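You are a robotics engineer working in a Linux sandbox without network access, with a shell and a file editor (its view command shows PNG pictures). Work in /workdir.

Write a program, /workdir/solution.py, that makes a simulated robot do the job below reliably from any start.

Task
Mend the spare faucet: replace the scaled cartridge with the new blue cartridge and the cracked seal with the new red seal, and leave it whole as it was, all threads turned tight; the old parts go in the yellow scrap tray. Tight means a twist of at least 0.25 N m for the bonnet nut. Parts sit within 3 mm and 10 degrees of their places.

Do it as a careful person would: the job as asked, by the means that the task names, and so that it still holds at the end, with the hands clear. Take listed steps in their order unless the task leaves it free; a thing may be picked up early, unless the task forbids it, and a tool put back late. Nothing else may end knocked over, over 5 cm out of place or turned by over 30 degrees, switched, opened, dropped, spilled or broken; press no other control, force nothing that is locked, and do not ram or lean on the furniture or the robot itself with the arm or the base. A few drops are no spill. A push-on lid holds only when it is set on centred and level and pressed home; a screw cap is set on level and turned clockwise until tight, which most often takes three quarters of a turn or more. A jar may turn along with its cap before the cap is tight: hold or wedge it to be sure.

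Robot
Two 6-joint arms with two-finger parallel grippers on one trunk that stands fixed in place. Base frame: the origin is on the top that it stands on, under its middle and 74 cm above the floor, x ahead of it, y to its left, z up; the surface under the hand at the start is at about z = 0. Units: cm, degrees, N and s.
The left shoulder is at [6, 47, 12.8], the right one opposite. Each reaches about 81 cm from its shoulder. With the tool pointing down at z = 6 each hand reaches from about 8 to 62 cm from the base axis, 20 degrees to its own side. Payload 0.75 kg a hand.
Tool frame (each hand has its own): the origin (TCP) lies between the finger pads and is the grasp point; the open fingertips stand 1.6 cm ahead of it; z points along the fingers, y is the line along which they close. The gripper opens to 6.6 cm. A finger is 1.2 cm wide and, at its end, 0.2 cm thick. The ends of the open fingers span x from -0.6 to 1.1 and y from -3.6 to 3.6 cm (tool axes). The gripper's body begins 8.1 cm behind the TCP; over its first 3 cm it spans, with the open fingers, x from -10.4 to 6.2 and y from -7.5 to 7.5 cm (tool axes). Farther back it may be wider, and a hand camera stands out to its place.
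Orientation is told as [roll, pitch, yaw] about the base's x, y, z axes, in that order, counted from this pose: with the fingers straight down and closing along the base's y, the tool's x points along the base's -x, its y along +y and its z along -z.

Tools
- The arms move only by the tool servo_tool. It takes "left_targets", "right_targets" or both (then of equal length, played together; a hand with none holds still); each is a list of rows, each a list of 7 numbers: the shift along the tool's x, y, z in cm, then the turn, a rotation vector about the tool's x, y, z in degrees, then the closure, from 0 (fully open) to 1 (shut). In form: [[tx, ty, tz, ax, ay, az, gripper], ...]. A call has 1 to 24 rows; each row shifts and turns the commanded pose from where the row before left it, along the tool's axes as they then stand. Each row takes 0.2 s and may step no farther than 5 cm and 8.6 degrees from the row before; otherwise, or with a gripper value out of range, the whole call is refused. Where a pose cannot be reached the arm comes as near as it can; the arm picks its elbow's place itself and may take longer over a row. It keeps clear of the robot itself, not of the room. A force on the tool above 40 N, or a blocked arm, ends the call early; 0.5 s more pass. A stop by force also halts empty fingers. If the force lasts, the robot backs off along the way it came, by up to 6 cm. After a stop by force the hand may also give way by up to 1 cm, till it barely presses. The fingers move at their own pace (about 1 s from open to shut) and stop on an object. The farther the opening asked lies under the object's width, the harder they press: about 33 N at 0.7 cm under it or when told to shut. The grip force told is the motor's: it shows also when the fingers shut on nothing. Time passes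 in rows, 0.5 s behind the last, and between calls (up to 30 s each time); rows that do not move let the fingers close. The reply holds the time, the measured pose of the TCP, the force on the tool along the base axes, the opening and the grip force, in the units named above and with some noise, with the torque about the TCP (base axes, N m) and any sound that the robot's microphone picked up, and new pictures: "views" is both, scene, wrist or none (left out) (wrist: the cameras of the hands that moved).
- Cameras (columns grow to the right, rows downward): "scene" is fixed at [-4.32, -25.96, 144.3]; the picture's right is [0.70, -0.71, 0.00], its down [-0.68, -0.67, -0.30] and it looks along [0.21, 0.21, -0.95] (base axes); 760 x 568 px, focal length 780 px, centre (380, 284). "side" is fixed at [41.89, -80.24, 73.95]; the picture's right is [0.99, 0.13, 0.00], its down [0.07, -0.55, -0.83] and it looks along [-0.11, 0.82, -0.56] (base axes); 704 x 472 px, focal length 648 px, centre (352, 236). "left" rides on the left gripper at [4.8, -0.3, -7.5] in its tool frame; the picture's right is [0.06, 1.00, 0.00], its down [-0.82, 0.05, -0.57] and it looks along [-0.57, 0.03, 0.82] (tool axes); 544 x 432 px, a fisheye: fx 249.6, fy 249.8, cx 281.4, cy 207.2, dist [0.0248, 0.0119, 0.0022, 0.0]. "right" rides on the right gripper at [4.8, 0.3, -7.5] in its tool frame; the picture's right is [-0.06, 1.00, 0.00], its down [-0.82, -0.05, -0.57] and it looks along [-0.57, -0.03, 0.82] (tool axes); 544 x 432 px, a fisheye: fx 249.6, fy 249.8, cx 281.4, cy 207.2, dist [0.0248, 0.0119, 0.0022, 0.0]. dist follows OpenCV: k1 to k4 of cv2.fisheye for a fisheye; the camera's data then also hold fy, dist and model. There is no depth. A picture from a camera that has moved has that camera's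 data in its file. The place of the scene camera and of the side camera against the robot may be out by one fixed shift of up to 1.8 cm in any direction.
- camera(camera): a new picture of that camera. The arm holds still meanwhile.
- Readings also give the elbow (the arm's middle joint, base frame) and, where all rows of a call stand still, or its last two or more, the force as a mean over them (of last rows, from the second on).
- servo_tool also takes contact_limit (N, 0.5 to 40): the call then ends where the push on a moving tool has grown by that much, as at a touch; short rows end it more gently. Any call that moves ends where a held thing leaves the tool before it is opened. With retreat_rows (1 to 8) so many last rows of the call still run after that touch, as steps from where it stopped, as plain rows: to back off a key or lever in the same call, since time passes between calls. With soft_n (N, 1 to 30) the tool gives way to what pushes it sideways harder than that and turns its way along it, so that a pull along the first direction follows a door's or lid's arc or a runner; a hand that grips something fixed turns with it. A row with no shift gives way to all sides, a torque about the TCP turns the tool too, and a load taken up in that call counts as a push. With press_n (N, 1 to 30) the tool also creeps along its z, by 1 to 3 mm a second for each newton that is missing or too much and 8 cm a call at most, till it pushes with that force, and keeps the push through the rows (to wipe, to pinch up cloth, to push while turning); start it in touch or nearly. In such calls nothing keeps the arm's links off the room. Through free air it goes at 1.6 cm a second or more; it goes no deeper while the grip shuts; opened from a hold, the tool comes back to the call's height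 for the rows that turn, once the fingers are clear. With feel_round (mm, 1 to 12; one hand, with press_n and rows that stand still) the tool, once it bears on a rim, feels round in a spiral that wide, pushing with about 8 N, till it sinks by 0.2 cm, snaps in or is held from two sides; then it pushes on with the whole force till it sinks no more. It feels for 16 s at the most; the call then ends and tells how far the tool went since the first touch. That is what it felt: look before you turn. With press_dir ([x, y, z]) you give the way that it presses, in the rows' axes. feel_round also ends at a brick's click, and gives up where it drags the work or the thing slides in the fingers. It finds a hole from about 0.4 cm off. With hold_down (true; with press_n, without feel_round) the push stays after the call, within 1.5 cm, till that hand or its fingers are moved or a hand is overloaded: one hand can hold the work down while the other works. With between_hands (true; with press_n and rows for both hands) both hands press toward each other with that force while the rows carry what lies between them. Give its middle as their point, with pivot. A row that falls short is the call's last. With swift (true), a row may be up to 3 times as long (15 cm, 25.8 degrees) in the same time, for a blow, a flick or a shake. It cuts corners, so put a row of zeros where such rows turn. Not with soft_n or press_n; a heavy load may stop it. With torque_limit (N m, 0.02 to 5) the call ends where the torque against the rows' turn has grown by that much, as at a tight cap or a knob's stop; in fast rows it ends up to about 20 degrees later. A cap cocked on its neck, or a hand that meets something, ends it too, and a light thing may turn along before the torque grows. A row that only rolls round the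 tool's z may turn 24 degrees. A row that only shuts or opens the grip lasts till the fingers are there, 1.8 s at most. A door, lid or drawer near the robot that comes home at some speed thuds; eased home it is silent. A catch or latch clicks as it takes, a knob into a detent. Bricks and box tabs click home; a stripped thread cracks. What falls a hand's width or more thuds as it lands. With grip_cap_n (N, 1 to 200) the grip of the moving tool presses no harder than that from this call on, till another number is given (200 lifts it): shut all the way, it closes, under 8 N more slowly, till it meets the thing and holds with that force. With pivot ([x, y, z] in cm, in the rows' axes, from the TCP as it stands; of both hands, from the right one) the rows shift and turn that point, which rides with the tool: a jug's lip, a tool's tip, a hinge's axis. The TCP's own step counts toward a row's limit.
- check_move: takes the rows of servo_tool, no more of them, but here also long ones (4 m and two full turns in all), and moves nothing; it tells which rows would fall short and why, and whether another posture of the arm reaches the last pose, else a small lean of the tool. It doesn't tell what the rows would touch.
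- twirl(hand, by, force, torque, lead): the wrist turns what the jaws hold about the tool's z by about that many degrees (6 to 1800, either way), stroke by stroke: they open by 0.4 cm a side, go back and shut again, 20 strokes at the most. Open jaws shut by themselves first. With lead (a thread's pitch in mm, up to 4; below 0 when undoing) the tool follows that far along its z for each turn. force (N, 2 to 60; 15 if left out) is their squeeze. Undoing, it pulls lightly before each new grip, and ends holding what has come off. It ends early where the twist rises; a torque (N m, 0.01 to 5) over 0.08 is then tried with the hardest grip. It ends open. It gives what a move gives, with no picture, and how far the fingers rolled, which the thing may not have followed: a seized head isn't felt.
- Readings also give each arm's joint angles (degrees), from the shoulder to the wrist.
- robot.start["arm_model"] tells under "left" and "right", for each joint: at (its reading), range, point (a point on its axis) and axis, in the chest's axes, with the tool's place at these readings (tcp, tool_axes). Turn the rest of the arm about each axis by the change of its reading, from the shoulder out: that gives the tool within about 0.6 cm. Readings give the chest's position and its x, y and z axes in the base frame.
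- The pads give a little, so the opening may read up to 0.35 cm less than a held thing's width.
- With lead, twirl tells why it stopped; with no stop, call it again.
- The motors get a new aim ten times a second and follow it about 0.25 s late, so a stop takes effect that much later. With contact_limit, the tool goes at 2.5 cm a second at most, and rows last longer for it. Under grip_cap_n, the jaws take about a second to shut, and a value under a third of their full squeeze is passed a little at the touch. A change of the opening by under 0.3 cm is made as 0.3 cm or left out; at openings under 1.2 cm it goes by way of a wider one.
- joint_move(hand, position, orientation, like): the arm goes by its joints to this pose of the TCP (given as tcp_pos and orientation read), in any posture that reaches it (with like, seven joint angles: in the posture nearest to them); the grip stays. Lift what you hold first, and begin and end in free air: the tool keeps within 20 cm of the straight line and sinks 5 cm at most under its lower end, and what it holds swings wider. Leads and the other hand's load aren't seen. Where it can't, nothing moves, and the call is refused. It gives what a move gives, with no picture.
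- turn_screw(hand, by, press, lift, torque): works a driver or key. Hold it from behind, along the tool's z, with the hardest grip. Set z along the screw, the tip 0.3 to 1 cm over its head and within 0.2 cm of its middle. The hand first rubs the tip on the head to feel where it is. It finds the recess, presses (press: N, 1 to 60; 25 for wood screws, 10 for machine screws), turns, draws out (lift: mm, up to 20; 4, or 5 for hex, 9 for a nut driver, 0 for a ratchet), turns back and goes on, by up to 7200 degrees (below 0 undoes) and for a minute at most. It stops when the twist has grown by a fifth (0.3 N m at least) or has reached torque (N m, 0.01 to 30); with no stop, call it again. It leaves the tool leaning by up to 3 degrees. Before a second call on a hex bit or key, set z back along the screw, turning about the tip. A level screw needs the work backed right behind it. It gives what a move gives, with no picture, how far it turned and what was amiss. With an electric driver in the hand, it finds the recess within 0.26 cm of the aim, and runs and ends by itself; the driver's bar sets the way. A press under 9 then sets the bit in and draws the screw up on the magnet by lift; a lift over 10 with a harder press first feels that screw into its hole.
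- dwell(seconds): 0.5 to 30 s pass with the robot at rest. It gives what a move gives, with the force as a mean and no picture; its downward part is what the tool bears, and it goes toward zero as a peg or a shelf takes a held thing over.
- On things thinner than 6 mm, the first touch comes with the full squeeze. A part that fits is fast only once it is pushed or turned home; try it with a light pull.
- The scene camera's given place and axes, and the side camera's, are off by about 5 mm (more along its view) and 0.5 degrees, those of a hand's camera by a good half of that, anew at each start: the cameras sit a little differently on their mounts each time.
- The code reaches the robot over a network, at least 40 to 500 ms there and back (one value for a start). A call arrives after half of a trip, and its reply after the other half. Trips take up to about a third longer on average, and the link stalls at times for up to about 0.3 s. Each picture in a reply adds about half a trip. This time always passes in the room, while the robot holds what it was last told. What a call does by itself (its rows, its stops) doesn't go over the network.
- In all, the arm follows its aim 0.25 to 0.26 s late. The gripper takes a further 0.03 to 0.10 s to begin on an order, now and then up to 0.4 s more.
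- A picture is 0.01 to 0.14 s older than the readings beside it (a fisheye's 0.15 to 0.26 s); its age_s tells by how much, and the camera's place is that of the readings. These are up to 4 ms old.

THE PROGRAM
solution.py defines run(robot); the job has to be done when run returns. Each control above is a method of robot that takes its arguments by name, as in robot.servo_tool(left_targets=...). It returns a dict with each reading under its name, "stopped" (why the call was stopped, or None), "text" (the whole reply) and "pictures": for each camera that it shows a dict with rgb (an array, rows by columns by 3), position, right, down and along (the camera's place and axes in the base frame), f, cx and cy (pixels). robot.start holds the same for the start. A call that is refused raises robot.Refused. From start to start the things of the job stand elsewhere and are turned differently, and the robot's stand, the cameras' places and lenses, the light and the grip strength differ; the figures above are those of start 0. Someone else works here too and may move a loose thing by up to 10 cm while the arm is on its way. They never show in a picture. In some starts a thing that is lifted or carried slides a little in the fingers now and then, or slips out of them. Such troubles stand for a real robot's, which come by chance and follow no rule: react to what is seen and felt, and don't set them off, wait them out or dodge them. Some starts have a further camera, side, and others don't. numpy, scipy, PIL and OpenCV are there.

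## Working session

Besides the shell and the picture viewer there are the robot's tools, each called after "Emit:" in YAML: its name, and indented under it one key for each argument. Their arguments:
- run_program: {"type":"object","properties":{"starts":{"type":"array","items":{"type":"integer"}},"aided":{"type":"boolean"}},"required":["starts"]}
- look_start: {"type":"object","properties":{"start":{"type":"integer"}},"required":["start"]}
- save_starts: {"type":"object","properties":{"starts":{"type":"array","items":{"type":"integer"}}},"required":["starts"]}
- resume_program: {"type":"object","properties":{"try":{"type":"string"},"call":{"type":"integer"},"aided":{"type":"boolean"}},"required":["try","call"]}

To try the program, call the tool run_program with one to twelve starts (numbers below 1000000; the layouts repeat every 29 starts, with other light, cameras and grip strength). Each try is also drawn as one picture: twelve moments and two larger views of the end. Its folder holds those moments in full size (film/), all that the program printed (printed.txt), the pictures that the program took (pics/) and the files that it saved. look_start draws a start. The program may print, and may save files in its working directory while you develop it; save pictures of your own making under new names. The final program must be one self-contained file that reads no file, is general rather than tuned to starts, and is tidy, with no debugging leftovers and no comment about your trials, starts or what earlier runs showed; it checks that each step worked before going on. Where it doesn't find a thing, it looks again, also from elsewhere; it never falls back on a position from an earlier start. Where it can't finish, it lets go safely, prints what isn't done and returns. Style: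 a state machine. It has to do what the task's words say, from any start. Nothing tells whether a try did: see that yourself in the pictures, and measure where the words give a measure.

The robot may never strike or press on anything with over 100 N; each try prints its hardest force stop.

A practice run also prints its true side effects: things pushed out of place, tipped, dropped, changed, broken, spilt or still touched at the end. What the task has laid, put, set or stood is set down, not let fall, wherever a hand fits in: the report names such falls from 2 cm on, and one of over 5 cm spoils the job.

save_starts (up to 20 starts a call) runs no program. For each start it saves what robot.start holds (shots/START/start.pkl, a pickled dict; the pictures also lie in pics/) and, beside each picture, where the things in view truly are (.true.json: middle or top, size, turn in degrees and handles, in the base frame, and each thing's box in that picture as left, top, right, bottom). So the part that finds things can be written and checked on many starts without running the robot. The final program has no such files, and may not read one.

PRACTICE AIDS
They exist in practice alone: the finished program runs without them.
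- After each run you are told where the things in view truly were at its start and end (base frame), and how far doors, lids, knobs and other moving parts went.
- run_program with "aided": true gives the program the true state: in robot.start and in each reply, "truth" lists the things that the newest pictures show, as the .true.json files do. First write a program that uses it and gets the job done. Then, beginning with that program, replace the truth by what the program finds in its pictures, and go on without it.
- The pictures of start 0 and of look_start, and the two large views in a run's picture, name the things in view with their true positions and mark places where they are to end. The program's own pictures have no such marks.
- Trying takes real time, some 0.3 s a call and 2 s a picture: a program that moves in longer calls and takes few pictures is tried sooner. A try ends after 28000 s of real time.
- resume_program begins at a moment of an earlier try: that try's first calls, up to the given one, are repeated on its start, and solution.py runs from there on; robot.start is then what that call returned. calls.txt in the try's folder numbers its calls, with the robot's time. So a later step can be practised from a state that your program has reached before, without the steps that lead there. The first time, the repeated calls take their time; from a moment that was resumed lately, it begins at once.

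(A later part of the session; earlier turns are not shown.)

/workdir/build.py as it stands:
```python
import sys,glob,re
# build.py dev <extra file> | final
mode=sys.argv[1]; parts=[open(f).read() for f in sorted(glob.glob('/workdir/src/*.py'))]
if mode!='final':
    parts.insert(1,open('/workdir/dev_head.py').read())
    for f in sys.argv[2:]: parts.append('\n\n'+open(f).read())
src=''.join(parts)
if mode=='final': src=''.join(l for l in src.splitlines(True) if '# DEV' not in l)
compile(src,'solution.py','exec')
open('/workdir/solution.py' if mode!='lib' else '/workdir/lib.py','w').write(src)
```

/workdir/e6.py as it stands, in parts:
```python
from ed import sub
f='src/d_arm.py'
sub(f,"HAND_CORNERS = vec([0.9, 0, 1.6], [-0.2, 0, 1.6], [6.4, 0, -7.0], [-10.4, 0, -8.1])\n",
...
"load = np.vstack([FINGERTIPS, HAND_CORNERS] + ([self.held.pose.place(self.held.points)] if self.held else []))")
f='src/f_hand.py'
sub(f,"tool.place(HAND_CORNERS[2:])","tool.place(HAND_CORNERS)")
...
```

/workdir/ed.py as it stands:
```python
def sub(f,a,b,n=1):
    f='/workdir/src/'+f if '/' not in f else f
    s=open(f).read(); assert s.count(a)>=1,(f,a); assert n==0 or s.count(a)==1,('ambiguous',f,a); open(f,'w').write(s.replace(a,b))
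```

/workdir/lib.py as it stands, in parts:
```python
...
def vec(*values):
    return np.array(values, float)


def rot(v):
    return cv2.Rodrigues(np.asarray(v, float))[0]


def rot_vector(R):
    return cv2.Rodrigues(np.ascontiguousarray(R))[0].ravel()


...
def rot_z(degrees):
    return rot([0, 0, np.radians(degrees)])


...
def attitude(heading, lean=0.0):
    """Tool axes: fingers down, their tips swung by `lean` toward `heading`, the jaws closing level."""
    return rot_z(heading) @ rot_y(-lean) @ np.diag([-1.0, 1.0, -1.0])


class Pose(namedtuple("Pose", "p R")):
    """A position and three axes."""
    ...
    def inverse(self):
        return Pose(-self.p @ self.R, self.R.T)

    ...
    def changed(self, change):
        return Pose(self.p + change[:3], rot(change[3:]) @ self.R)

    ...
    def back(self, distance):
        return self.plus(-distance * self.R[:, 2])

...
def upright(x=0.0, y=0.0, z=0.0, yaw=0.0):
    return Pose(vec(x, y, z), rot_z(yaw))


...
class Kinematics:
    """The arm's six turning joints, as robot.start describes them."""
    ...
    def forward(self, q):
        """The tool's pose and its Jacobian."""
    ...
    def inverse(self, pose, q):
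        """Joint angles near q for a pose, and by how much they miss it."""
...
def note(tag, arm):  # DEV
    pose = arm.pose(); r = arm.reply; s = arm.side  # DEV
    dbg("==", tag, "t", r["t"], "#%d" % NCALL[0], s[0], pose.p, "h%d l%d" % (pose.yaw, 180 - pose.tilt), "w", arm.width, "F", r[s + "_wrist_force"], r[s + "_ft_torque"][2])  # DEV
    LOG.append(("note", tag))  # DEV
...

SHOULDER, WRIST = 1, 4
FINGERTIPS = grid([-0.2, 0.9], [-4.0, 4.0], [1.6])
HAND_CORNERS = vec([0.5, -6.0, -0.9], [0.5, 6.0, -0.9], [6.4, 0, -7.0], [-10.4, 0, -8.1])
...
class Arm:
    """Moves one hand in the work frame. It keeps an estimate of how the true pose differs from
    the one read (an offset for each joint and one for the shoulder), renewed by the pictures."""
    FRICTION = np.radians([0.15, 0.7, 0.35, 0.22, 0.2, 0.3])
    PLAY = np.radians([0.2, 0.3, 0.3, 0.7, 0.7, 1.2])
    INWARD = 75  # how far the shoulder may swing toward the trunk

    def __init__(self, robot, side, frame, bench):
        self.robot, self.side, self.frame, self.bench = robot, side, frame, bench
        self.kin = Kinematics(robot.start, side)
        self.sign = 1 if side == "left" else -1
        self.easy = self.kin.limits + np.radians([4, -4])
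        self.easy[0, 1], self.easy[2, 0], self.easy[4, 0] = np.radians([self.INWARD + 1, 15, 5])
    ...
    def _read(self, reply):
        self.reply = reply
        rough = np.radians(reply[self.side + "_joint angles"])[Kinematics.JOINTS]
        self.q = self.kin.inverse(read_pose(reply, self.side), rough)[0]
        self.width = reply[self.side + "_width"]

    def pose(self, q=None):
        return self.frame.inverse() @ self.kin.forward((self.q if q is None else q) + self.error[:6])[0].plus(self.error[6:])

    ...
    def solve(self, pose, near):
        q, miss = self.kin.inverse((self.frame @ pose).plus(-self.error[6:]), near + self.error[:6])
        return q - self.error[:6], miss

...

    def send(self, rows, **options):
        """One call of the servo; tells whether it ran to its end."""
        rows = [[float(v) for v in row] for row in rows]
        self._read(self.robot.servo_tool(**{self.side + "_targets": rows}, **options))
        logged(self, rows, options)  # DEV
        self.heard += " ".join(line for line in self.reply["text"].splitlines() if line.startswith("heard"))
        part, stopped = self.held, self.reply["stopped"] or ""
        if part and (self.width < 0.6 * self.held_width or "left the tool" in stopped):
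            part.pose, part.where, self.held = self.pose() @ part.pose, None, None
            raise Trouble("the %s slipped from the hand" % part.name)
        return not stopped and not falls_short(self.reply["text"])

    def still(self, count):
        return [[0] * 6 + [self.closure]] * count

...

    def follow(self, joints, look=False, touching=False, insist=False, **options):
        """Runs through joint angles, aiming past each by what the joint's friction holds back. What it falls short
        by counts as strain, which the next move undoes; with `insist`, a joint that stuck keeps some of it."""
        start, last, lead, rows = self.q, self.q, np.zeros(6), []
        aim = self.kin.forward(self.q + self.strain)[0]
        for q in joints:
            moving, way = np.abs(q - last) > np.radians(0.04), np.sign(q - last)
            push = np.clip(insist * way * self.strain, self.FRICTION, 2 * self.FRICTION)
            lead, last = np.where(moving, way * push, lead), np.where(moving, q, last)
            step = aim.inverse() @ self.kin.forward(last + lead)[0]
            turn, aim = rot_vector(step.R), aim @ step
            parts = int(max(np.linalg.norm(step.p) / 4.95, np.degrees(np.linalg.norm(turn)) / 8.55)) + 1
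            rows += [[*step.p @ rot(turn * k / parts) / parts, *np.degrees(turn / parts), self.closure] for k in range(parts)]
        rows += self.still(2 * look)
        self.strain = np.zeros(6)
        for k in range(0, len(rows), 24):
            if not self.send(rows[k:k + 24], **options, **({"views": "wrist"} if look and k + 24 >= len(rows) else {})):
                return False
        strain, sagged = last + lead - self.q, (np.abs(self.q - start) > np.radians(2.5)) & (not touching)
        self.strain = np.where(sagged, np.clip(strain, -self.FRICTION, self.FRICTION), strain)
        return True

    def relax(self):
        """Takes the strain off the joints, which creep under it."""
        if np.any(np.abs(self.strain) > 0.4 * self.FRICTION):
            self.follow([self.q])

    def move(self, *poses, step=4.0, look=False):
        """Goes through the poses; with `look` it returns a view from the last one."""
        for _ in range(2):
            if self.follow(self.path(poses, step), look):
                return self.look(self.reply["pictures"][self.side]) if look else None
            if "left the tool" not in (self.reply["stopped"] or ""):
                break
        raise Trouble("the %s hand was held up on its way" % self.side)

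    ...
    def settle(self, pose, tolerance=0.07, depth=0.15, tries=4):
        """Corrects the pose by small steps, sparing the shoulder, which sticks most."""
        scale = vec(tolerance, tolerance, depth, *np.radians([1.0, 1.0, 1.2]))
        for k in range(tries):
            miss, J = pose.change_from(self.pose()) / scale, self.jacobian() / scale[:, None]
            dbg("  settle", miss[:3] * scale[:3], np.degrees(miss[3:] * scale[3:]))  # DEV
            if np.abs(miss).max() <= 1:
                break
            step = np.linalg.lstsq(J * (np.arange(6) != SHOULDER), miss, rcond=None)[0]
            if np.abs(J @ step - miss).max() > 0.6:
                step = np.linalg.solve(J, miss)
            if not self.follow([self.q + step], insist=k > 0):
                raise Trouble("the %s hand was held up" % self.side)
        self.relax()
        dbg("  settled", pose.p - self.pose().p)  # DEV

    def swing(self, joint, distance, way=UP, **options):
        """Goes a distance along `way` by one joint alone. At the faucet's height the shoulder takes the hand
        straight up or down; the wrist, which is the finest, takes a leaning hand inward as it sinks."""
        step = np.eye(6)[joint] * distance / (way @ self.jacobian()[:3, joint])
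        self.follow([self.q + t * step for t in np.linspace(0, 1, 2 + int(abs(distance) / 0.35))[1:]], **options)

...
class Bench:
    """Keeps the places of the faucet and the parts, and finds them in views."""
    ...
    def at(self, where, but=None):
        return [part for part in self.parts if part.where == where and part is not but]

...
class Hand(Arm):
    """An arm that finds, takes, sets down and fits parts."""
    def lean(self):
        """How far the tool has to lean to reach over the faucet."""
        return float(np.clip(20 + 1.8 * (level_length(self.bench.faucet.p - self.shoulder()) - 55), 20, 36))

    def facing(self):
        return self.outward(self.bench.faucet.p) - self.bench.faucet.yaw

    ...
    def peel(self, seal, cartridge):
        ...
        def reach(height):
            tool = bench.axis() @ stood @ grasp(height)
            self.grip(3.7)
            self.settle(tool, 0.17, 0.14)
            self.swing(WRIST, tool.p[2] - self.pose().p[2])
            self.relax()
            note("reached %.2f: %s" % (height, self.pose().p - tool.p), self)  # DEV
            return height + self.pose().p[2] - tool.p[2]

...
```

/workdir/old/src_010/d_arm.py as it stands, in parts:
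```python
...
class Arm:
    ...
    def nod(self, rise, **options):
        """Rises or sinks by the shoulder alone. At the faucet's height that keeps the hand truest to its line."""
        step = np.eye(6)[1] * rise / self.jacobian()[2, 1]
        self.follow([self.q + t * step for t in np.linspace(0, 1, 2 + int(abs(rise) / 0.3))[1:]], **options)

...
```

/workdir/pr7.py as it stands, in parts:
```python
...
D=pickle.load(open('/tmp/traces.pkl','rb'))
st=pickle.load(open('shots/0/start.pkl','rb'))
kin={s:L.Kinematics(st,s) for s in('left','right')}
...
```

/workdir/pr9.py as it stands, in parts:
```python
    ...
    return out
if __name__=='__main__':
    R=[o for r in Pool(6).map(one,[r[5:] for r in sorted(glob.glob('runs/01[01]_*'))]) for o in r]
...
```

```bash
cd /workdir; cp -r src old/src_011; python3 - <<'E'
from ed import sub
f='d_arm.py'
sub(f,'''SHOULDER, WRIST = 1, 4
''','''SHOULDER, ELBOW, WRIST = 1, 2, 4
''')
sub(f,'''    FRICTION = np.radians([0.15, 0.7, 0.35, 0.22, 0.2, 0.3])
''','''    FRICTION = np.radians([0.15, 0.78, 0.42, 0.2, 0.28, 0.28])  # how far a joint trails its aim
    STIFFNESS, SLACK_TORQUE = 14600, vec(80, 20)  # of shoulder and elbow, in N cm
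''')
sub(f,'''        self._read(self.robot.servo_tool(**{self.side + "_targets": rows}, **options))
''','''        self._read(self.robot.servo_tool(**{self.side + "_targets": rows}, **options))
        self.strain[[SHOULDER, ELBOW]] = self.felt_strain()
''')
sub(f,'''    def still(self, count):''','''    def felt_strain(self):
        """How far the aims of shoulder and elbow lie past these joints, by the force reading."""
        tool, J = self.kin.forward(self.q)
        levers = J[:3] + np.cross(J[3:].T, tool.back(20).p - tool.p).T
        return (self.SLACK_TORQUE - self.reply[self.side + "_wrist_force"] @ levers[:, [SHOULDER, ELBOW]]) / self.STIFFNESS

    def still(self, count):''')
s=open('src/'+f).read()
a=s.index('    def follow('); b=s.index('    def move(')
s=s[:a]+'''    def follow(self, joints, look=False, touching=False, insist=False, **options):
        """Runs through joint angles, aiming past each by what the joint's friction holds back; with `insist`, a joint
        that stuck gets more. A joint that is to stay is relieved of its strain. The strain that is left is reckoned
        from the aim, from the way each joint went and from the force."""
        start, last, lead, rows = self.q, self.q, np.zeros(6), []
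        aim = self.kin.forward(self.q + self.strain)[0]
        for q in joints:
            moving, way = np.abs(q - last) > np.radians(0.04), np.sign(q - last)
            push = self.FRICTION + INS * insist * np.clip(way * self.strain - self.FRICTION, 0, self.FRICTION)
            lead, last = np.where(moving, way * push, lead), np.where(moving, q, last)
            before, aim = aim, self.kin.forward(last + lead)[0]
            step = before.inverse() @ aim
            turn = rot_vector(step.R)
            parts = int(max(np.linalg.norm(step.p) / 4.95, np.degrees(np.linalg.norm(turn)) / 8.55)) + 1
            rows += [[*step.p @ rot(turn * k / parts) / parts, *np.degrees(turn / parts), self.closure] for k in range(parts)]
        rows += self.still(2 * look)
        self.strain = np.zeros(6)
        for k in range(0, len(rows), 24):
            if not self.send(rows[k:k + 24], **options, **({"views": "wrist"} if look and k + 24 >= len(rows) else {})):
                return False
        aimed, went = last + lead - self.q, self.q - start
        far = np.abs(np.subtract(joints, start)).max(0) > np.radians(2.5)
        shown = np.where(far, lead, np.where(np.abs(went) > np.radians(0.1), np.sign(went) * self.FRICTION, aimed))
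        shown = aimed.copy() if touching else np.clip(shown, -1.5 * self.FRICTION, 1.5 * self.FRICTION)
        shown[[SHOULDER, ELBOW]] = self.felt_strain()
        self.strain = np.where(far.any() and not touching, shown, aimed + TRUST * (shown - aimed))
        return True

'''+s[b:]
s=s.replace('''            step = np.linalg.lstsq(J * (np.arange(6) != SHOULDER), miss, rcond=None)[0]
            if np.abs(J @ step - miss).max() > 0.6:
                step = np.linalg.solve(J, miss)
''','''            for joints in SETS:
                step = np.linalg.lstsq(J * joints, miss, rcond=None)[0]
                if np.abs(J @ step - miss).max() < 0.7:
                    break
''').replace('''was held up" % self.side)
        self.relax()
''','''was held up" % self.side)
''').replace('''insist=k > 0)
        self.relax()
''','''insist=k > 0)
''').replace('''                break
        self.relax()
        return self.pose().p[2] - pose.p[2]''','''                break
        self.unload()
        return self.pose().p[2] - pose.p[2]''').replace('''            self.relax()
            reply =''','''            reply =''').replace('''    def move(''','''    def unload(self):
        """Stops the hand from bearing on what it touches."""
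        if np.any(np.abs(self.strain) > 1.3 * self.FRICTION):
            self.follow([self.q])

    def move(''').replace('''**options)
        self.strain = np.zeros(6)

    def grip''','''**options)

    def grip''').replace('SHOULDER, ELBOW, WRIST = 1, 2, 4\n','SHOULDER, ELBOW, WRIST = 1, 2, 4\nINS, TRUST, SETS = 0.5, 0.5, ([0, 0, 0, 1, 1, 1], [1, 0, 1, 1, 1, 1], [1] * 6)\n')
open('src/'+f,'w').write(s)
sub('f_hand.py','''            self.relax()
            note("reached''','''            note("reached''')
E
grep -n relax src/*.py; python3 build.py lib
cat > simarm.py <<'E'
"""friction + noise model of one arm in free air, for tuning follow/settle"""
import numpy as np, pickle, sys, importlib.util, io
from scipy.spatial.transform import Rotation as Rot
np.set_printoptions(precision=2,suppress=True,linewidth=200)
st=pickle.load(open('shots/0/start.pkl','rb'))
class Joints:
    def __init__(s,L,kin,rng):
        s.L,s.kin,s.rng=L,kin,rng; s.k=rng.uniform(.85,1.15,6); s.ph=rng.uniform(0,6.3,6); s.off=rng.randn(2)*[25,15]; s.n=np.zeros(6); s.qc=kin.home.copy()
    def band(s,q):
        r=np.hypot(*(s.kin.forward(q)[0].p-s.kin.points[1])[:2]); return np.radians([.16,.45+.0065*r,.45,.2,.32,.3])*s.k
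    def sag(s,q): return np.radians([.2,.6,.6,.3,.3,.2])*(np.sin(3*q[1]+2*q[2]+s.ph+q[0])-np.sin(3*s.kin.home[1]+2*s.kin.home[2]+s.ph+s.kin.home[0]))
    def step(s,goal,q,redraw):
        if redraw: s.n=s.rng.randn(6)*np.r_[[.09]*3,np.radians([.1]*3)]
        c,m=s.kin.inverse(goal.changed(s.n),q); c=c+s.sag(q); b=s.band(q); s.qc=c
        q=np.clip(q,c-b,c+b); return q+0.06*(c-q)*(np.abs(c-q)>.6*b),m
    def force(s,q):
        tool,J=s.kin.forward(q); lev=J[:3]+np.cross(J[3:].T,tool.back(20).p-tool.p).T
        tau=-14600*(s.qc-q)[:3]*[.3,1,1]+np.r_[0,np.array([80,20])+s.off]
        return list(np.linalg.solve(lev[:,:3].T,tau)+s.rng.randn(3)*.45)
class R:
    def __init__(s,L,seed):
        s.L=L; s.start=st; s.kin=L.Kinematics(st,'right'); s.q=s.kin.home.copy(); s.c=s.kin.forward(s.q)[0]; s.j=Joints(L,s.kin,np.random.RandomState(seed)); s.n=0; s.cl=0
    def servo_tool(s,right_targets,**k):
        L=s.L; s.n+=1
        for r in right_targets:
            s.c=s.c@L.Pose(np.array(r[:3]),L.rot(np.radians(r[3:6]))); s.q,_=s.j.step(s.c,s.q,any(r[:6]) or r[6]!=s.cl); s.cl=r[6]
        p,Rm=s.kin.forward(s.q)[0]; r=dict(st,text='',stopped=None,t=0)
        r['right_tcp_pos']=list(p); r['right_orientation']=list(Rot.from_matrix(Rm@np.diag([-1,1,-1])).as_euler('xyz',degrees=True))
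        r['right_joint angles']=list(np.degrees(np.insert(s.q,2,0))); r['right_wrist_force']=s.j.force(s.q); return r
def load(path):
    sp=importlib.util.spec_from_file_location('sol',path); L=importlib.util.module_from_spec(sp); sp.loader.exec_module(L); L.dbg=lambda *a:None; L.logged=lambda *a:None; return L
def trial(a):
    path,par=a; L=load(path); out=[]
    for k,v in par.items(): setattr(L,k,v)
    for seed in range(120):
        r=R(L,seed); rng=np.random.RandomState(seed+999); F=L.vec(rng.choice([29.5,34.5]),rng.uniform(-10,10),0); h=L.Hand(r,'right',L.upright(*F),L.Bench())
        Rm=L.attitude(h.facing(),h.lean()); at=lambda z,o=0:L.Pose(L.rot_z(h.facing())@L.vec(o,0,z),Rm)
        h.move(at(20,-4)); h.move(at(19.5),step=1.2); h.settle(at(19.5),.12,.3,3); h.move(at(17),step=1.2); n=r.n
        for _ in range(3):
            miss=at(16.4).p-h.pose().p
            if np.hypot(*miss[:2])<.08 and abs(miss[2])<.27: break
            h.settle(at(16.4),.048,.18,3)
        loc=lambda:(h.pose().p-at(16.4).p)@L.rot_z(h.facing())
        e=loc(); n=r.n-n
        z=h.pose().p[2]; (h.swing(1,-1.25,touching=True) if hasattr(h,'swing') else h.nod(-1.25,touching=True)); e2=loc(); e2[2]=h.pose().p[2]-z+1.25
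        out.append([n,*e,*e2])
    A=np.array(out); return '%s %s calls %.1f rms %s ok %.2f | after nod mean %s sd %s'%(path[-12:],par,A[:,0].mean(),np.sqrt((A[:,1:4]**2).mean(0)),(np.hypot(A[:,1],A[:,2])<.08).mean(),A[:,4:].mean(0),A[:,4:].std(0))
if __name__=='__main__':
    from multiprocessing import Pool
    W=[0,0,0,1,1,1]; NS=[1,0,1,1,1,1]; AL=[1]*6
    jobs=[('/tmp/solution_010.py',{}),('/tmp/solution_011.py',{}),('lib.py',{})]+[('lib.py',p) for p in(dict(INS=0),dict(INS=1),dict(TRUST=.3),dict(TRUST=.8),dict(SETS=(NS,AL)),dict(SETS=(W,[0,1,0,1,1,1],NS,AL)),dict(SETS=(W,[1,0,0,1,1,1],[1,1,0,1,1,1],AL)),dict(SETS=(W,AL)))]
    for r in Pool(6).imap(trial,jobs): print(r,flush=True)
E
nproc; time OMP_NUM_THREADS=1 python3 simarm.py
```

```text
2
ution_010.py {} calls 4.5 rms [0.05 0.05 0.11] ok 0.89 | after nod mean [ 0.08  0.   -0.06] sd [0.12 0.12 0.29]
ution_011.py {} calls 10.2 rms [0.13 0.23 0.49] ok 0.31 | after nod mean [ 0.17  0.23 -0.46] sd [0.19 0.36 0.5 ]
lib.py {} calls 3.6 rms [0.04 0.03 0.09] ok 0.98 | after nod mean [ 0.08  0.01 -0.06] sd [0.09 0.09 0.17]
lib.py {'INS': 0} calls 3.7 rms [0.05 0.03 0.13] ok 0.97 | after nod mean [ 0.07  0.01 -0.06] sd [0.09 0.09 0.19]
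lib.py {'INS': 1} calls 4.0 rms [0.04 0.04 0.1 ] ok 0.97 | after nod mean [ 0.09  0.01 -0.06] sd [0.09 0.08 0.18]
lib.py {'TRUST': 0.3} calls 3.9 rms [0.04 0.03 0.12] ok 0.97 | after nod mean [ 0.08  0.01 -0.05] sd [0.08 0.09 0.19]
lib.py {'TRUST': 0.8} calls 4.0 rms [0.04 0.03 0.09] ok 0.97 | after nod mean [ 0.09 -0.   -0.06] sd [0.1  0.09 0.19]
lib.py {'SETS': ([1, 0, 1, 1, 1, 1], [1, 1, 1, 1, 1, 1])} calls 4.2 rms [0.04 0.04 0.11] ok 0.93 | after nod mean [ 0.08 -0.01 -0.07] sd [0.1  0.09 0.17]
lib.py {'SETS': ([0, 0, 0, 1, 1, 1], [0, 1, 0, 1, 1, 1], [1, 0, 1, 1, 1, 1], [1, 1, 1, 1, 1, 1])} calls 3.0 rms [0.03 0.03 0.1 ] ok 1.00 | after nod mean [ 0.09  0.01 -0.07] sd [0.08 0.09 0.19]
lib.py {'SETS': ([0, 0, 0, 1, 1, 1], [1, 0, 0, 1, 1, 1], [1, 1, 0, 1, 1, 1], [1, 1, 1, 1, 1, 1])} calls 3.2 rms [0.03 0.03 0.11] ok 1.00 | after nod mean [ 0.08  0.01 -0.05] sd [0.09 0.09 0.19]
lib.py {'SETS': ([0, 0, 0, 1, 1, 1], [1, 1, 1, 1, 1, 1])} calls 3.4 rms [0.03 0.03 0.09] ok 0.99 | after nod mean [ 0.09  0.01 -0.06] sd [0.09 0.09 0.19]
real	0m24.213s
user	0m47.786s
sys	0m0.071s
```

```bash
cd /workdir && ls && wc -l src/*.py && cat src/d_arm.py
```

```text
__pycache__
board.py
build.py
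bundle.py
calib.py
calls.py
cmd_.py
data.py
dev_head.py
dev_tail.py
dims.pkl
dims.py
dims2.pkl
e1.py
e2.py
e3.py
e4.py
e5.py
e6.py
ed.py
exp1.py
exp2.py
exp3.py
exp4.py
exp5.py
fake.py
fing.py
fr.py
kin.py
lg.py
lib.py
logs.py
mont.py
old
pics
plot.py
pr.py
pr2.py
pr3.py
pr4.py
pr5.py
pr6.py
pr7.py
pr8.py
pr9.py
runs
sec.sh
shots
show.sh
simarm.py
solution.py
src
start0
sysid.py
sysid2.py
t1.py
t10.py
t11.py
t12.py
t13.py
t14.py
t15.py
t16.py
t2.py
t3.py
t4.py
t5.py
t6.py
t7.py
vis.py
  281 src/a_base.py
  143 src/b_solids.py
  147 src/c_board.py
  314 src/d_arm.py
  282 src/e_bench.py
  425 src/f_hand.py
  305 src/g_job.py
 1897 total


# ---------------------------------------------------------------- one arm

SHOULDER, ELBOW, WRIST = 1, 2, 4
INS, TRUST, SETS = 0.5, 0.5, ([0, 0, 0, 1, 1, 1], [1, 0, 1, 1, 1, 1], [1] * 6)
FINGERTIPS = grid([-0.2, 0.9], [-4.0, 4.0], [1.6])
HAND_CORNERS = vec([0.5, -6.0, -0.9], [0.5, 6.0, -0.9], [6.4, 0, -7.0], [-10.4, 0, -8.1])
HAND_BODY = grid([-10.4, 6.2], [-7.5, 7.5], [-8.1, -20])


def falls_short(text):
    return any(float(cm) > 1.0 or float(turn) > 3 for cm, turn in re.findall(r"short by ([\d.]+) cm and ([\d.]+) deg", text))


class Arm:
    """Moves one hand in the work frame. It keeps an estimate of how the true pose differs from
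    the one read (an offset for each joint and one for the shoulder), renewed by the pictures."""
    FRICTION = np.radians([0.15, 0.78, 0.42, 0.2, 0.28, 0.28])  # how far a joint trails its aim
    STIFFNESS, SLACK_TORQUE = 14600, vec(80, 20)  # of shoulder and elbow, in N cm
    PLAY = np.radians([0.2, 0.3, 0.3, 0.7, 0.7, 1.2])
    INWARD = 75  # how far the shoulder may swing toward the trunk

    def __init__(self, robot, side, frame, bench):
        self.robot, self.side, self.frame, self.bench = robot, side, frame, bench
        self.kin = Kinematics(robot.start, side)
        self.sign = 1 if side == "left" else -1
        self.easy = self.kin.limits + np.radians([4, -4])
        self.easy[0, 1], self.easy[2, 0], self.easy[4, 0] = np.radians([self.INWARD + 1, 15, 5])
        self.error = np.zeros(9)
        self.doubt = np.diag(np.r_[np.radians([1.0, 0.7, 0.7, 2.5, 2.5, 2.5]), 2.0, 2.0, 0.5] ** 2)
        self.strain = np.zeros(6)
        self.closure, self.held, self.held_width, self.heard = 0.0, None, 0.0, ""
        self.mounts = []
        self._read(robot.start)
        self.seen_at = self.q

    def _read(self, reply):
        self.reply = reply
        rough = np.radians(reply[self.side + "_joint angles"])[Kinematics.JOINTS]
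        self.q = self.kin.inverse(read_pose(reply, self.side), rough)[0]
        self.width = reply[self.side + "_width"]

    def pose(self, q=None):
        return self.frame.inverse() @ self.kin.forward((self.q if q is None else q) + self.error[:6])[0].plus(self.error[6:])

    def jacobian(self):
        J = self.kin.forward(self.q + self.error[:6])[1]
        return np.vstack([self.frame.R.T @ J[:3], self.frame.R.T @ J[3:]])

    def solve(self, pose, near):
        q, miss = self.kin.inverse((self.frame @ pose).plus(-self.error[6:]), near + self.error[:6])
        return q - self.error[:6], miss

    def shoulder(self):
        return self.frame.local(self.kin.points[1] + self.error[6:])

    def outward(self, p):
        """The heading from the shoulder to a point."""
        return bearing(p - self.shoulder())

    def rolled(self):
        """The wrist's roll, counted anticlockwise from above."""
        return self.sign * np.degrees(self.q[5])

    def twist(self, pose):
        """About how far the wrist is rolled in a pose."""
        return wrap(pose.yaw - self.outward(pose.back(20).p))

    def posture(self, pose):
        """Joint angles for a pose, with the elbow up and the wrist bent down, and by how much they miss it."""
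        q = self.kin.home.copy()
        q[0] = self.kin.axes[0, 2] * np.radians(self.outward(pose.back(20).p) + self.frame.yaw)
        q[5] = self.sign * np.radians(self.twist(pose))
        return self.solve(pose, q)

    def reaches(self, pose, spare=4):
        """Tells whether the arm takes the pose with so many degrees to spare in each joint."""
        q, miss = self.posture(pose)
        return miss < 0.05 and np.degrees(np.minimum(q - self.easy[:, 0], self.easy[:, 1] - q).min()) > spare

    def eased(self, pose):
        """The pose, leaned outward if the arm needs that to reach it."""
        across = rot_z(self.outward(pose.p)) @ vec(0, -1, 0)
        leaned = (Pose(pose.p, rot(np.radians(lean) * across) @ pose.R) for lean in (0, 7, 14, 22, 30))
        return next(filter(self.reaches, leaned), pose)

    def may_pass(self, poses):
        """Tells whether the joints can follow through these poses and the robot lets them."""
        try:
            self.path(poses, 4.0)
        except Trouble:
            return False
        last, q, rows = self.kin.forward(self.q)[0], self.q, []
        for pose in poses:
            q = self.solve(pose, q)[0]
            step = last.inverse() @ self.kin.forward(q)[0]
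            rows.append([float(v) for v in (*step.p, *np.degrees(rot_vector(step.R)), self.closure)])
            last = last @ step
        text = self.robot.check_move(**{self.side + "_targets": rows})["text"]
        NCALL[0] += 1; dbg("  check", poses[-1].p, text[:300])  # DEV
        return not falls_short(text)

    # ---- moving

    def send(self, rows, **options):
        """One call of the servo; tells whether it ran to its end."""
        rows = [[float(v) for v in row] for row in rows]
        self._read(self.robot.servo_tool(**{self.side + "_targets": rows}, **options))
        self.strain[[SHOULDER, ELBOW]] = self.felt_strain()
        logged(self, rows, options)  # DEV
        self.heard += " ".join(line for line in self.reply["text"].splitlines() if line.startswith("heard"))
        part, stopped = self.held, self.reply["stopped"] or ""
        if part and (self.width < 0.6 * self.held_width or "left the tool" in stopped):
            part.pose, part.where, self.held = self.pose() @ part.pose, None, None
            raise Trouble("the %s slipped from the hand" % part.name)
        return not stopped and not falls_short(self.reply["text"])

    def felt_strain(self):
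        """How far the aims of shoulder and elbow lie past these joints, by the force reading."""
        tool, J = self.kin.forward(self.q)
        levers = J[:3] + np.cross(J[3:].T, tool.back(20).p - tool.p).T
        return (self.SLACK_TORQUE - self.reply[self.side + "_wrist_force"] @ levers[:, [SHOULDER, ELBOW]]) / self.STIFFNESS

    def still(self, count):
        return [[0] * 6 + [self.closure]] * count

    def path(self, poses, step):
        """Joint angles along straight lines through the poses, one set for each row."""
        last, q, joints = self.pose(), self.q, []
        for pose in poses:
            change = pose.change_from(last)
            count = int(np.ceil(max(np.linalg.norm(change[:3]) / step, np.degrees(np.linalg.norm(change[3:])) / 7.5, 1)))
            for t in np.arange(1, count + 1) / count:
                q, miss = self.solve(last.changed(t * change), q)
                joints.append(q)
            beyond = np.abs(q - self.kin.limits.mean(1)) > np.ptp(self.kin.limits, axis=1) / 2
            if miss > 1.0 or beyond.any() or q[0] > max(np.radians(self.INWARD), self.q[0] + 0.01):
                raise Trouble("the %s hand does not reach %s" % (self.side, np.round(pose.p, 1)))
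            last = pose
        return joints

    def follow(self, joints, look=False, touching=False, insist=False, **options):
        """Runs through joint angles, aiming past each by what the joint's friction holds back; with `insist`, a joint
        that stuck gets more. A joint that is to stay is relieved of its strain. The strain that is left is reckoned
        from the aim, from the way each joint went and from the force."""
        start, last, lead, rows = self.q, self.q, np.zeros(6), []
        aim = self.kin.forward(self.q + self.strain)[0]
        for q in joints:
            moving, way = np.abs(q - last) > np.radians(0.04), np.sign(q - last)
            push = self.FRICTION + INS * insist * np.clip(way * self.strain - self.FRICTION, 0, self.FRICTION)
            lead, last = np.where(moving, way * push, lead), np.where(moving, q, last)
            before, aim = aim, self.kin.forward(last + lead)[0]
            step = before.inverse() @ aim
            turn = rot_vector(step.R)
            parts = int(max(np.linalg.norm(step.p) / 4.95, np.degrees(np.linalg.norm(turn)) / 8.55)) + 1
            rows += [[*step.p @ rot(turn * k / parts) / parts, *np.degrees(turn / parts), self.closure] for k in range(parts)]
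        rows += self.still(2 * look)
        self.strain = np.zeros(6)
        for k in range(0, len(rows), 24):
            if not self.send(rows[k:k + 24], **options, **({"views": "wrist"} if look and k + 24 >= len(rows) else {})):
                return False
        aimed, went = last + lead - self.q, self.q - start
        far = np.abs(np.subtract(joints, start)).max(0) > np.radians(2.5)
        shown = np.where(far, lead, np.where(np.abs(went) > np.radians(0.1), np.sign(went) * self.FRICTION, aimed))
        shown = aimed.copy() if touching else np.clip(shown, -1.5 * self.FRICTION, 1.5 * self.FRICTION)
        shown[[SHOULDER, ELBOW]] = self.felt_strain()
        self.strain = np.where(far.any() and not touching, shown, aimed + TRUST * (shown - aimed))
        return True

    def unload(self):
        """Stops the hand from bearing on what it touches."""
        if np.any(np.abs(self.strain) > 1.3 * self.FRICTION):
            self.follow([self.q])

    def move(self, *poses, step=4.0, look=False):
        """Goes through the poses; with `look` it returns a view from the last one."""
        for _ in range(2):
            if self.follow(self.path(poses, step), look):
                return self.look(self.reply["pictures"][self.side]) if look else None
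            if "left the tool" not in (self.reply["stopped"] or ""):
                break
        raise Trouble("the %s hand was held up on its way" % self.side)

    def route(self, goal):
        """Poses that lead up over all that stands in the way, across with the joints turning evenly, and down."""
        now, things = self.pose(), self.bench.obstacles()
        load = np.vstack([FINGERTIPS, HAND_CORNERS] + ([self.held.pose.place(self.held.points)] if self.held else []))
        way = np.vstack([np.linspace(now.p, goal.p, 8)] + [self.pose(q).p for q in np.linspace(self.q, self.posture(goal)[0], 12)])
        top = things[level_length(things[:, None] - way).min(1) < 13, 2].max(initial=6) + 0.8

        def lifted(pose):
            height = top - (load @ pose.R[2]).min()
            return self.eased(pose.at_height(height)) if height > pose.p[2] + 0.2 else pose

        first, last = lifted(now), lifted(goal)
        start, end = self.solve(first, self.q)[0], self.posture(last)[0]
        count = int((np.degrees(np.abs(end - start)) / [20, 30, 30, 40, 40, 60]).max()) + 1
        across = [lifted(self.pose(q)) for q in np.linspace(start, end, count + 1)[1:-1]]
        return [first] * (first is not now) + across + [last] * (last is not goal) + [goal]

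    def travel(self, goal, look=False):
        return self.move(*self.route(goal), look=look)

    def rest(self):
        """Withdraws to the arm's own side."""
        now = self.frame @ self.pose()
        if now.p[1] * self.sign < 38 or now.p[2] < 22:
            self.travel(self.frame.inverse() @ Pose(vec(24, 42 * self.sign, 26), attitude(0)))

    def settle(self, pose, tolerance=0.07, depth=0.15, tries=4):
        """Corrects the pose by small steps, sparing the shoulder, which sticks most."""
        scale = vec(tolerance, tolerance, depth, *np.radians([1.0, 1.0, 1.2]))
        for k in range(tries):
            miss, J = pose.change_from(self.pose()) / scale, self.jacobian() / scale[:, None]
            dbg("  settle", miss[:3] * scale[:3], np.degrees(miss[3:] * scale[3:]))  # DEV
            if np.abs(miss).max() <= 1:
                break
            for joints in SETS:
                step = np.linalg.lstsq(J * joints, miss, rcond=None)[0]
                if np.abs(J @ step - miss).max() < 0.7:
                    break
            if not self.follow([self.q + step], insist=k > 0):
                raise Trouble("the %s hand was held up" % self.side)
        dbg("  settled", pose.p - self.pose().p)  # DEV

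    def swing(self, joint, distance, way=UP, **options):
        """Goes a distance along `way` by one joint alone. At the faucet's height the shoulder takes the hand
        straight up or down; the wrist, which is the finest, takes a leaning hand inward as it sinks."""
        step = np.eye(6)[joint] * distance / (way @ self.jacobian()[:3, joint])
        self.follow([self.q + t * step for t in np.linspace(0, 1, 2 + int(abs(distance) / 0.35))[1:]], **options)

    def lower(self, z):
        """Sinks to a height by short swings of the shoulder."""
        for k in range(7):
            above = self.pose().p[2] - z
            dbg("  lower", self.pose().p, "%.2f" % above)  # DEV
            if above < 0.1:
                break
            self.swing(SHOULDER, -min(above - 0.03, 0.3), insist=k > 0)

    def sink(self, pose, stride=0.9):
        """Goes down to the pose in short stages, or till something holds the hand up; returns how far it stays above."""
        for _ in range(14):
            before = self.pose().p[2]
            stage = max(pose.p[2], before - stride)
            if before - stage < 0.08:
                break
            self.follow(self.path([pose.at_height(stage)], 0.35), touching=True, contact_limit=22)
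            dbg("  sink", pose.at_height(stage).p - self.pose().p)  # DEV
            if before - self.pose().p[2] < 0.4 * (before - stage):
                break
        self.unload()
        return self.pose().p[2] - pose.p[2]

    def press(self, force, **options):
        self.send(self.still(7), press_n=force, press_dir=[float(v) for v in -UP @ self.pose().R], **options)

    def grip(self, width, **options):
        self.closure = float(np.clip(1 - width / FULL_OPEN, 0, 1))
        self.send(self.still(1), **options)
        return self.width

    def roll(self, angle, rows=1, look=False, **options):
        """Rolls the wrist to an angle; tells whether it got there."""
        turn = self.rolled() - angle
        rows = max(rows, int(abs(turn) / 23.9) + 1)
        shown = {"views": "wrist"} if look else {}
        return self.send([[0, 0, 0, 0, 0, turn / rows, self.closure]] * rows + self.still(2 * look), **options, **shown)

    # ---- seeing

    def look(self, picture=None):
        """A view posed in the work frame, whose landmarks have renewed the arm's error and the faucet's place."""
        if picture is None:
            reply = self.robot.camera(camera=self.side)
            logged_picture(self, reply)  # DEV
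            picture = reply["pictures"][self.side]
        view = View(picture)
        given = read_pose(self.reply, self.side).inverse() @ view.pose
        if self.held is None and len(self.mounts) < 7 and self.width > 3:
            position, quality = fit_mount(view.posed(given), self.width)
            self.mounts += [position] * int(quality > 0.3 or not self.mounts)
            self.mount = Pose(np.median(self.mounts, 0), given.R)
            dbg("  mount", self.side, position, round(quality, 2), self.width)  # DEV
        view.mask_hand(self.mount, self.width)
        travel = np.abs(self.q - self.seen_at)
        drift = np.r_[0.6 * np.minimum(travel, self.PLAY) + np.radians(0.03), [0.01 + 0.05 * travel[:3].max()] * 3]
        self.doubt, self.seen_at = self.doubt + np.diag(drift ** 2), self.q
        view.pose = self.pose() @ self.mount
        view.marks = self._use_landmarks(view) if view.pose.p[2] > 14 else np.zeros(3)
        view.pose = self.pose() @ self.mount
        logged_look(self, view, picture)  # DEV
        return view

    def _use_landmarks(self, view):
        J, hand = self.jacobian(), self.pose()
        A = np.block([[J[:3] + np.cross(J[3:].T, view.pose.p - hand.p).T, self.frame.R.T], [J[3:], np.zeros((3, 3))]])
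        spread = A @ self.doubt @ A.T
        cover = self.bench.loose_bulk() + (self.held.bulk(hand) if self.held else Solid())
        camera, faucet, told, marks = fit_landmarks(view, spread, self.bench.faucet, cover)
        change = camera.change_from(view.pose)
        surprise = change @ np.linalg.solve(spread + np.diag(np.r_[[0.1] * 3, np.radians([0.3] * 3)] ** 2), change)
        dbg("  marks", self.side, marks, "change", change[:3], np.degrees(change[3:]), "surprise %.1f" % surprise)  # DEV
        if marks.sum() < 30:
            return np.zeros(3)
        if surprise > 25:
            self.doubt = self.doubt + np.diag(np.r_[self.PLAY, 0.1, 0.1, 0.1] ** 2)
            return np.zeros(3)
        self.error = self.error + self.doubt @ A.T @ np.linalg.solve(spread, change)
        self.doubt = np.linalg.inv(np.linalg.inv(self.doubt) + A.T @ told @ A)
        if marks[1:].sum() > 20:
            self.bench.faucet = faucet
        return marks
```

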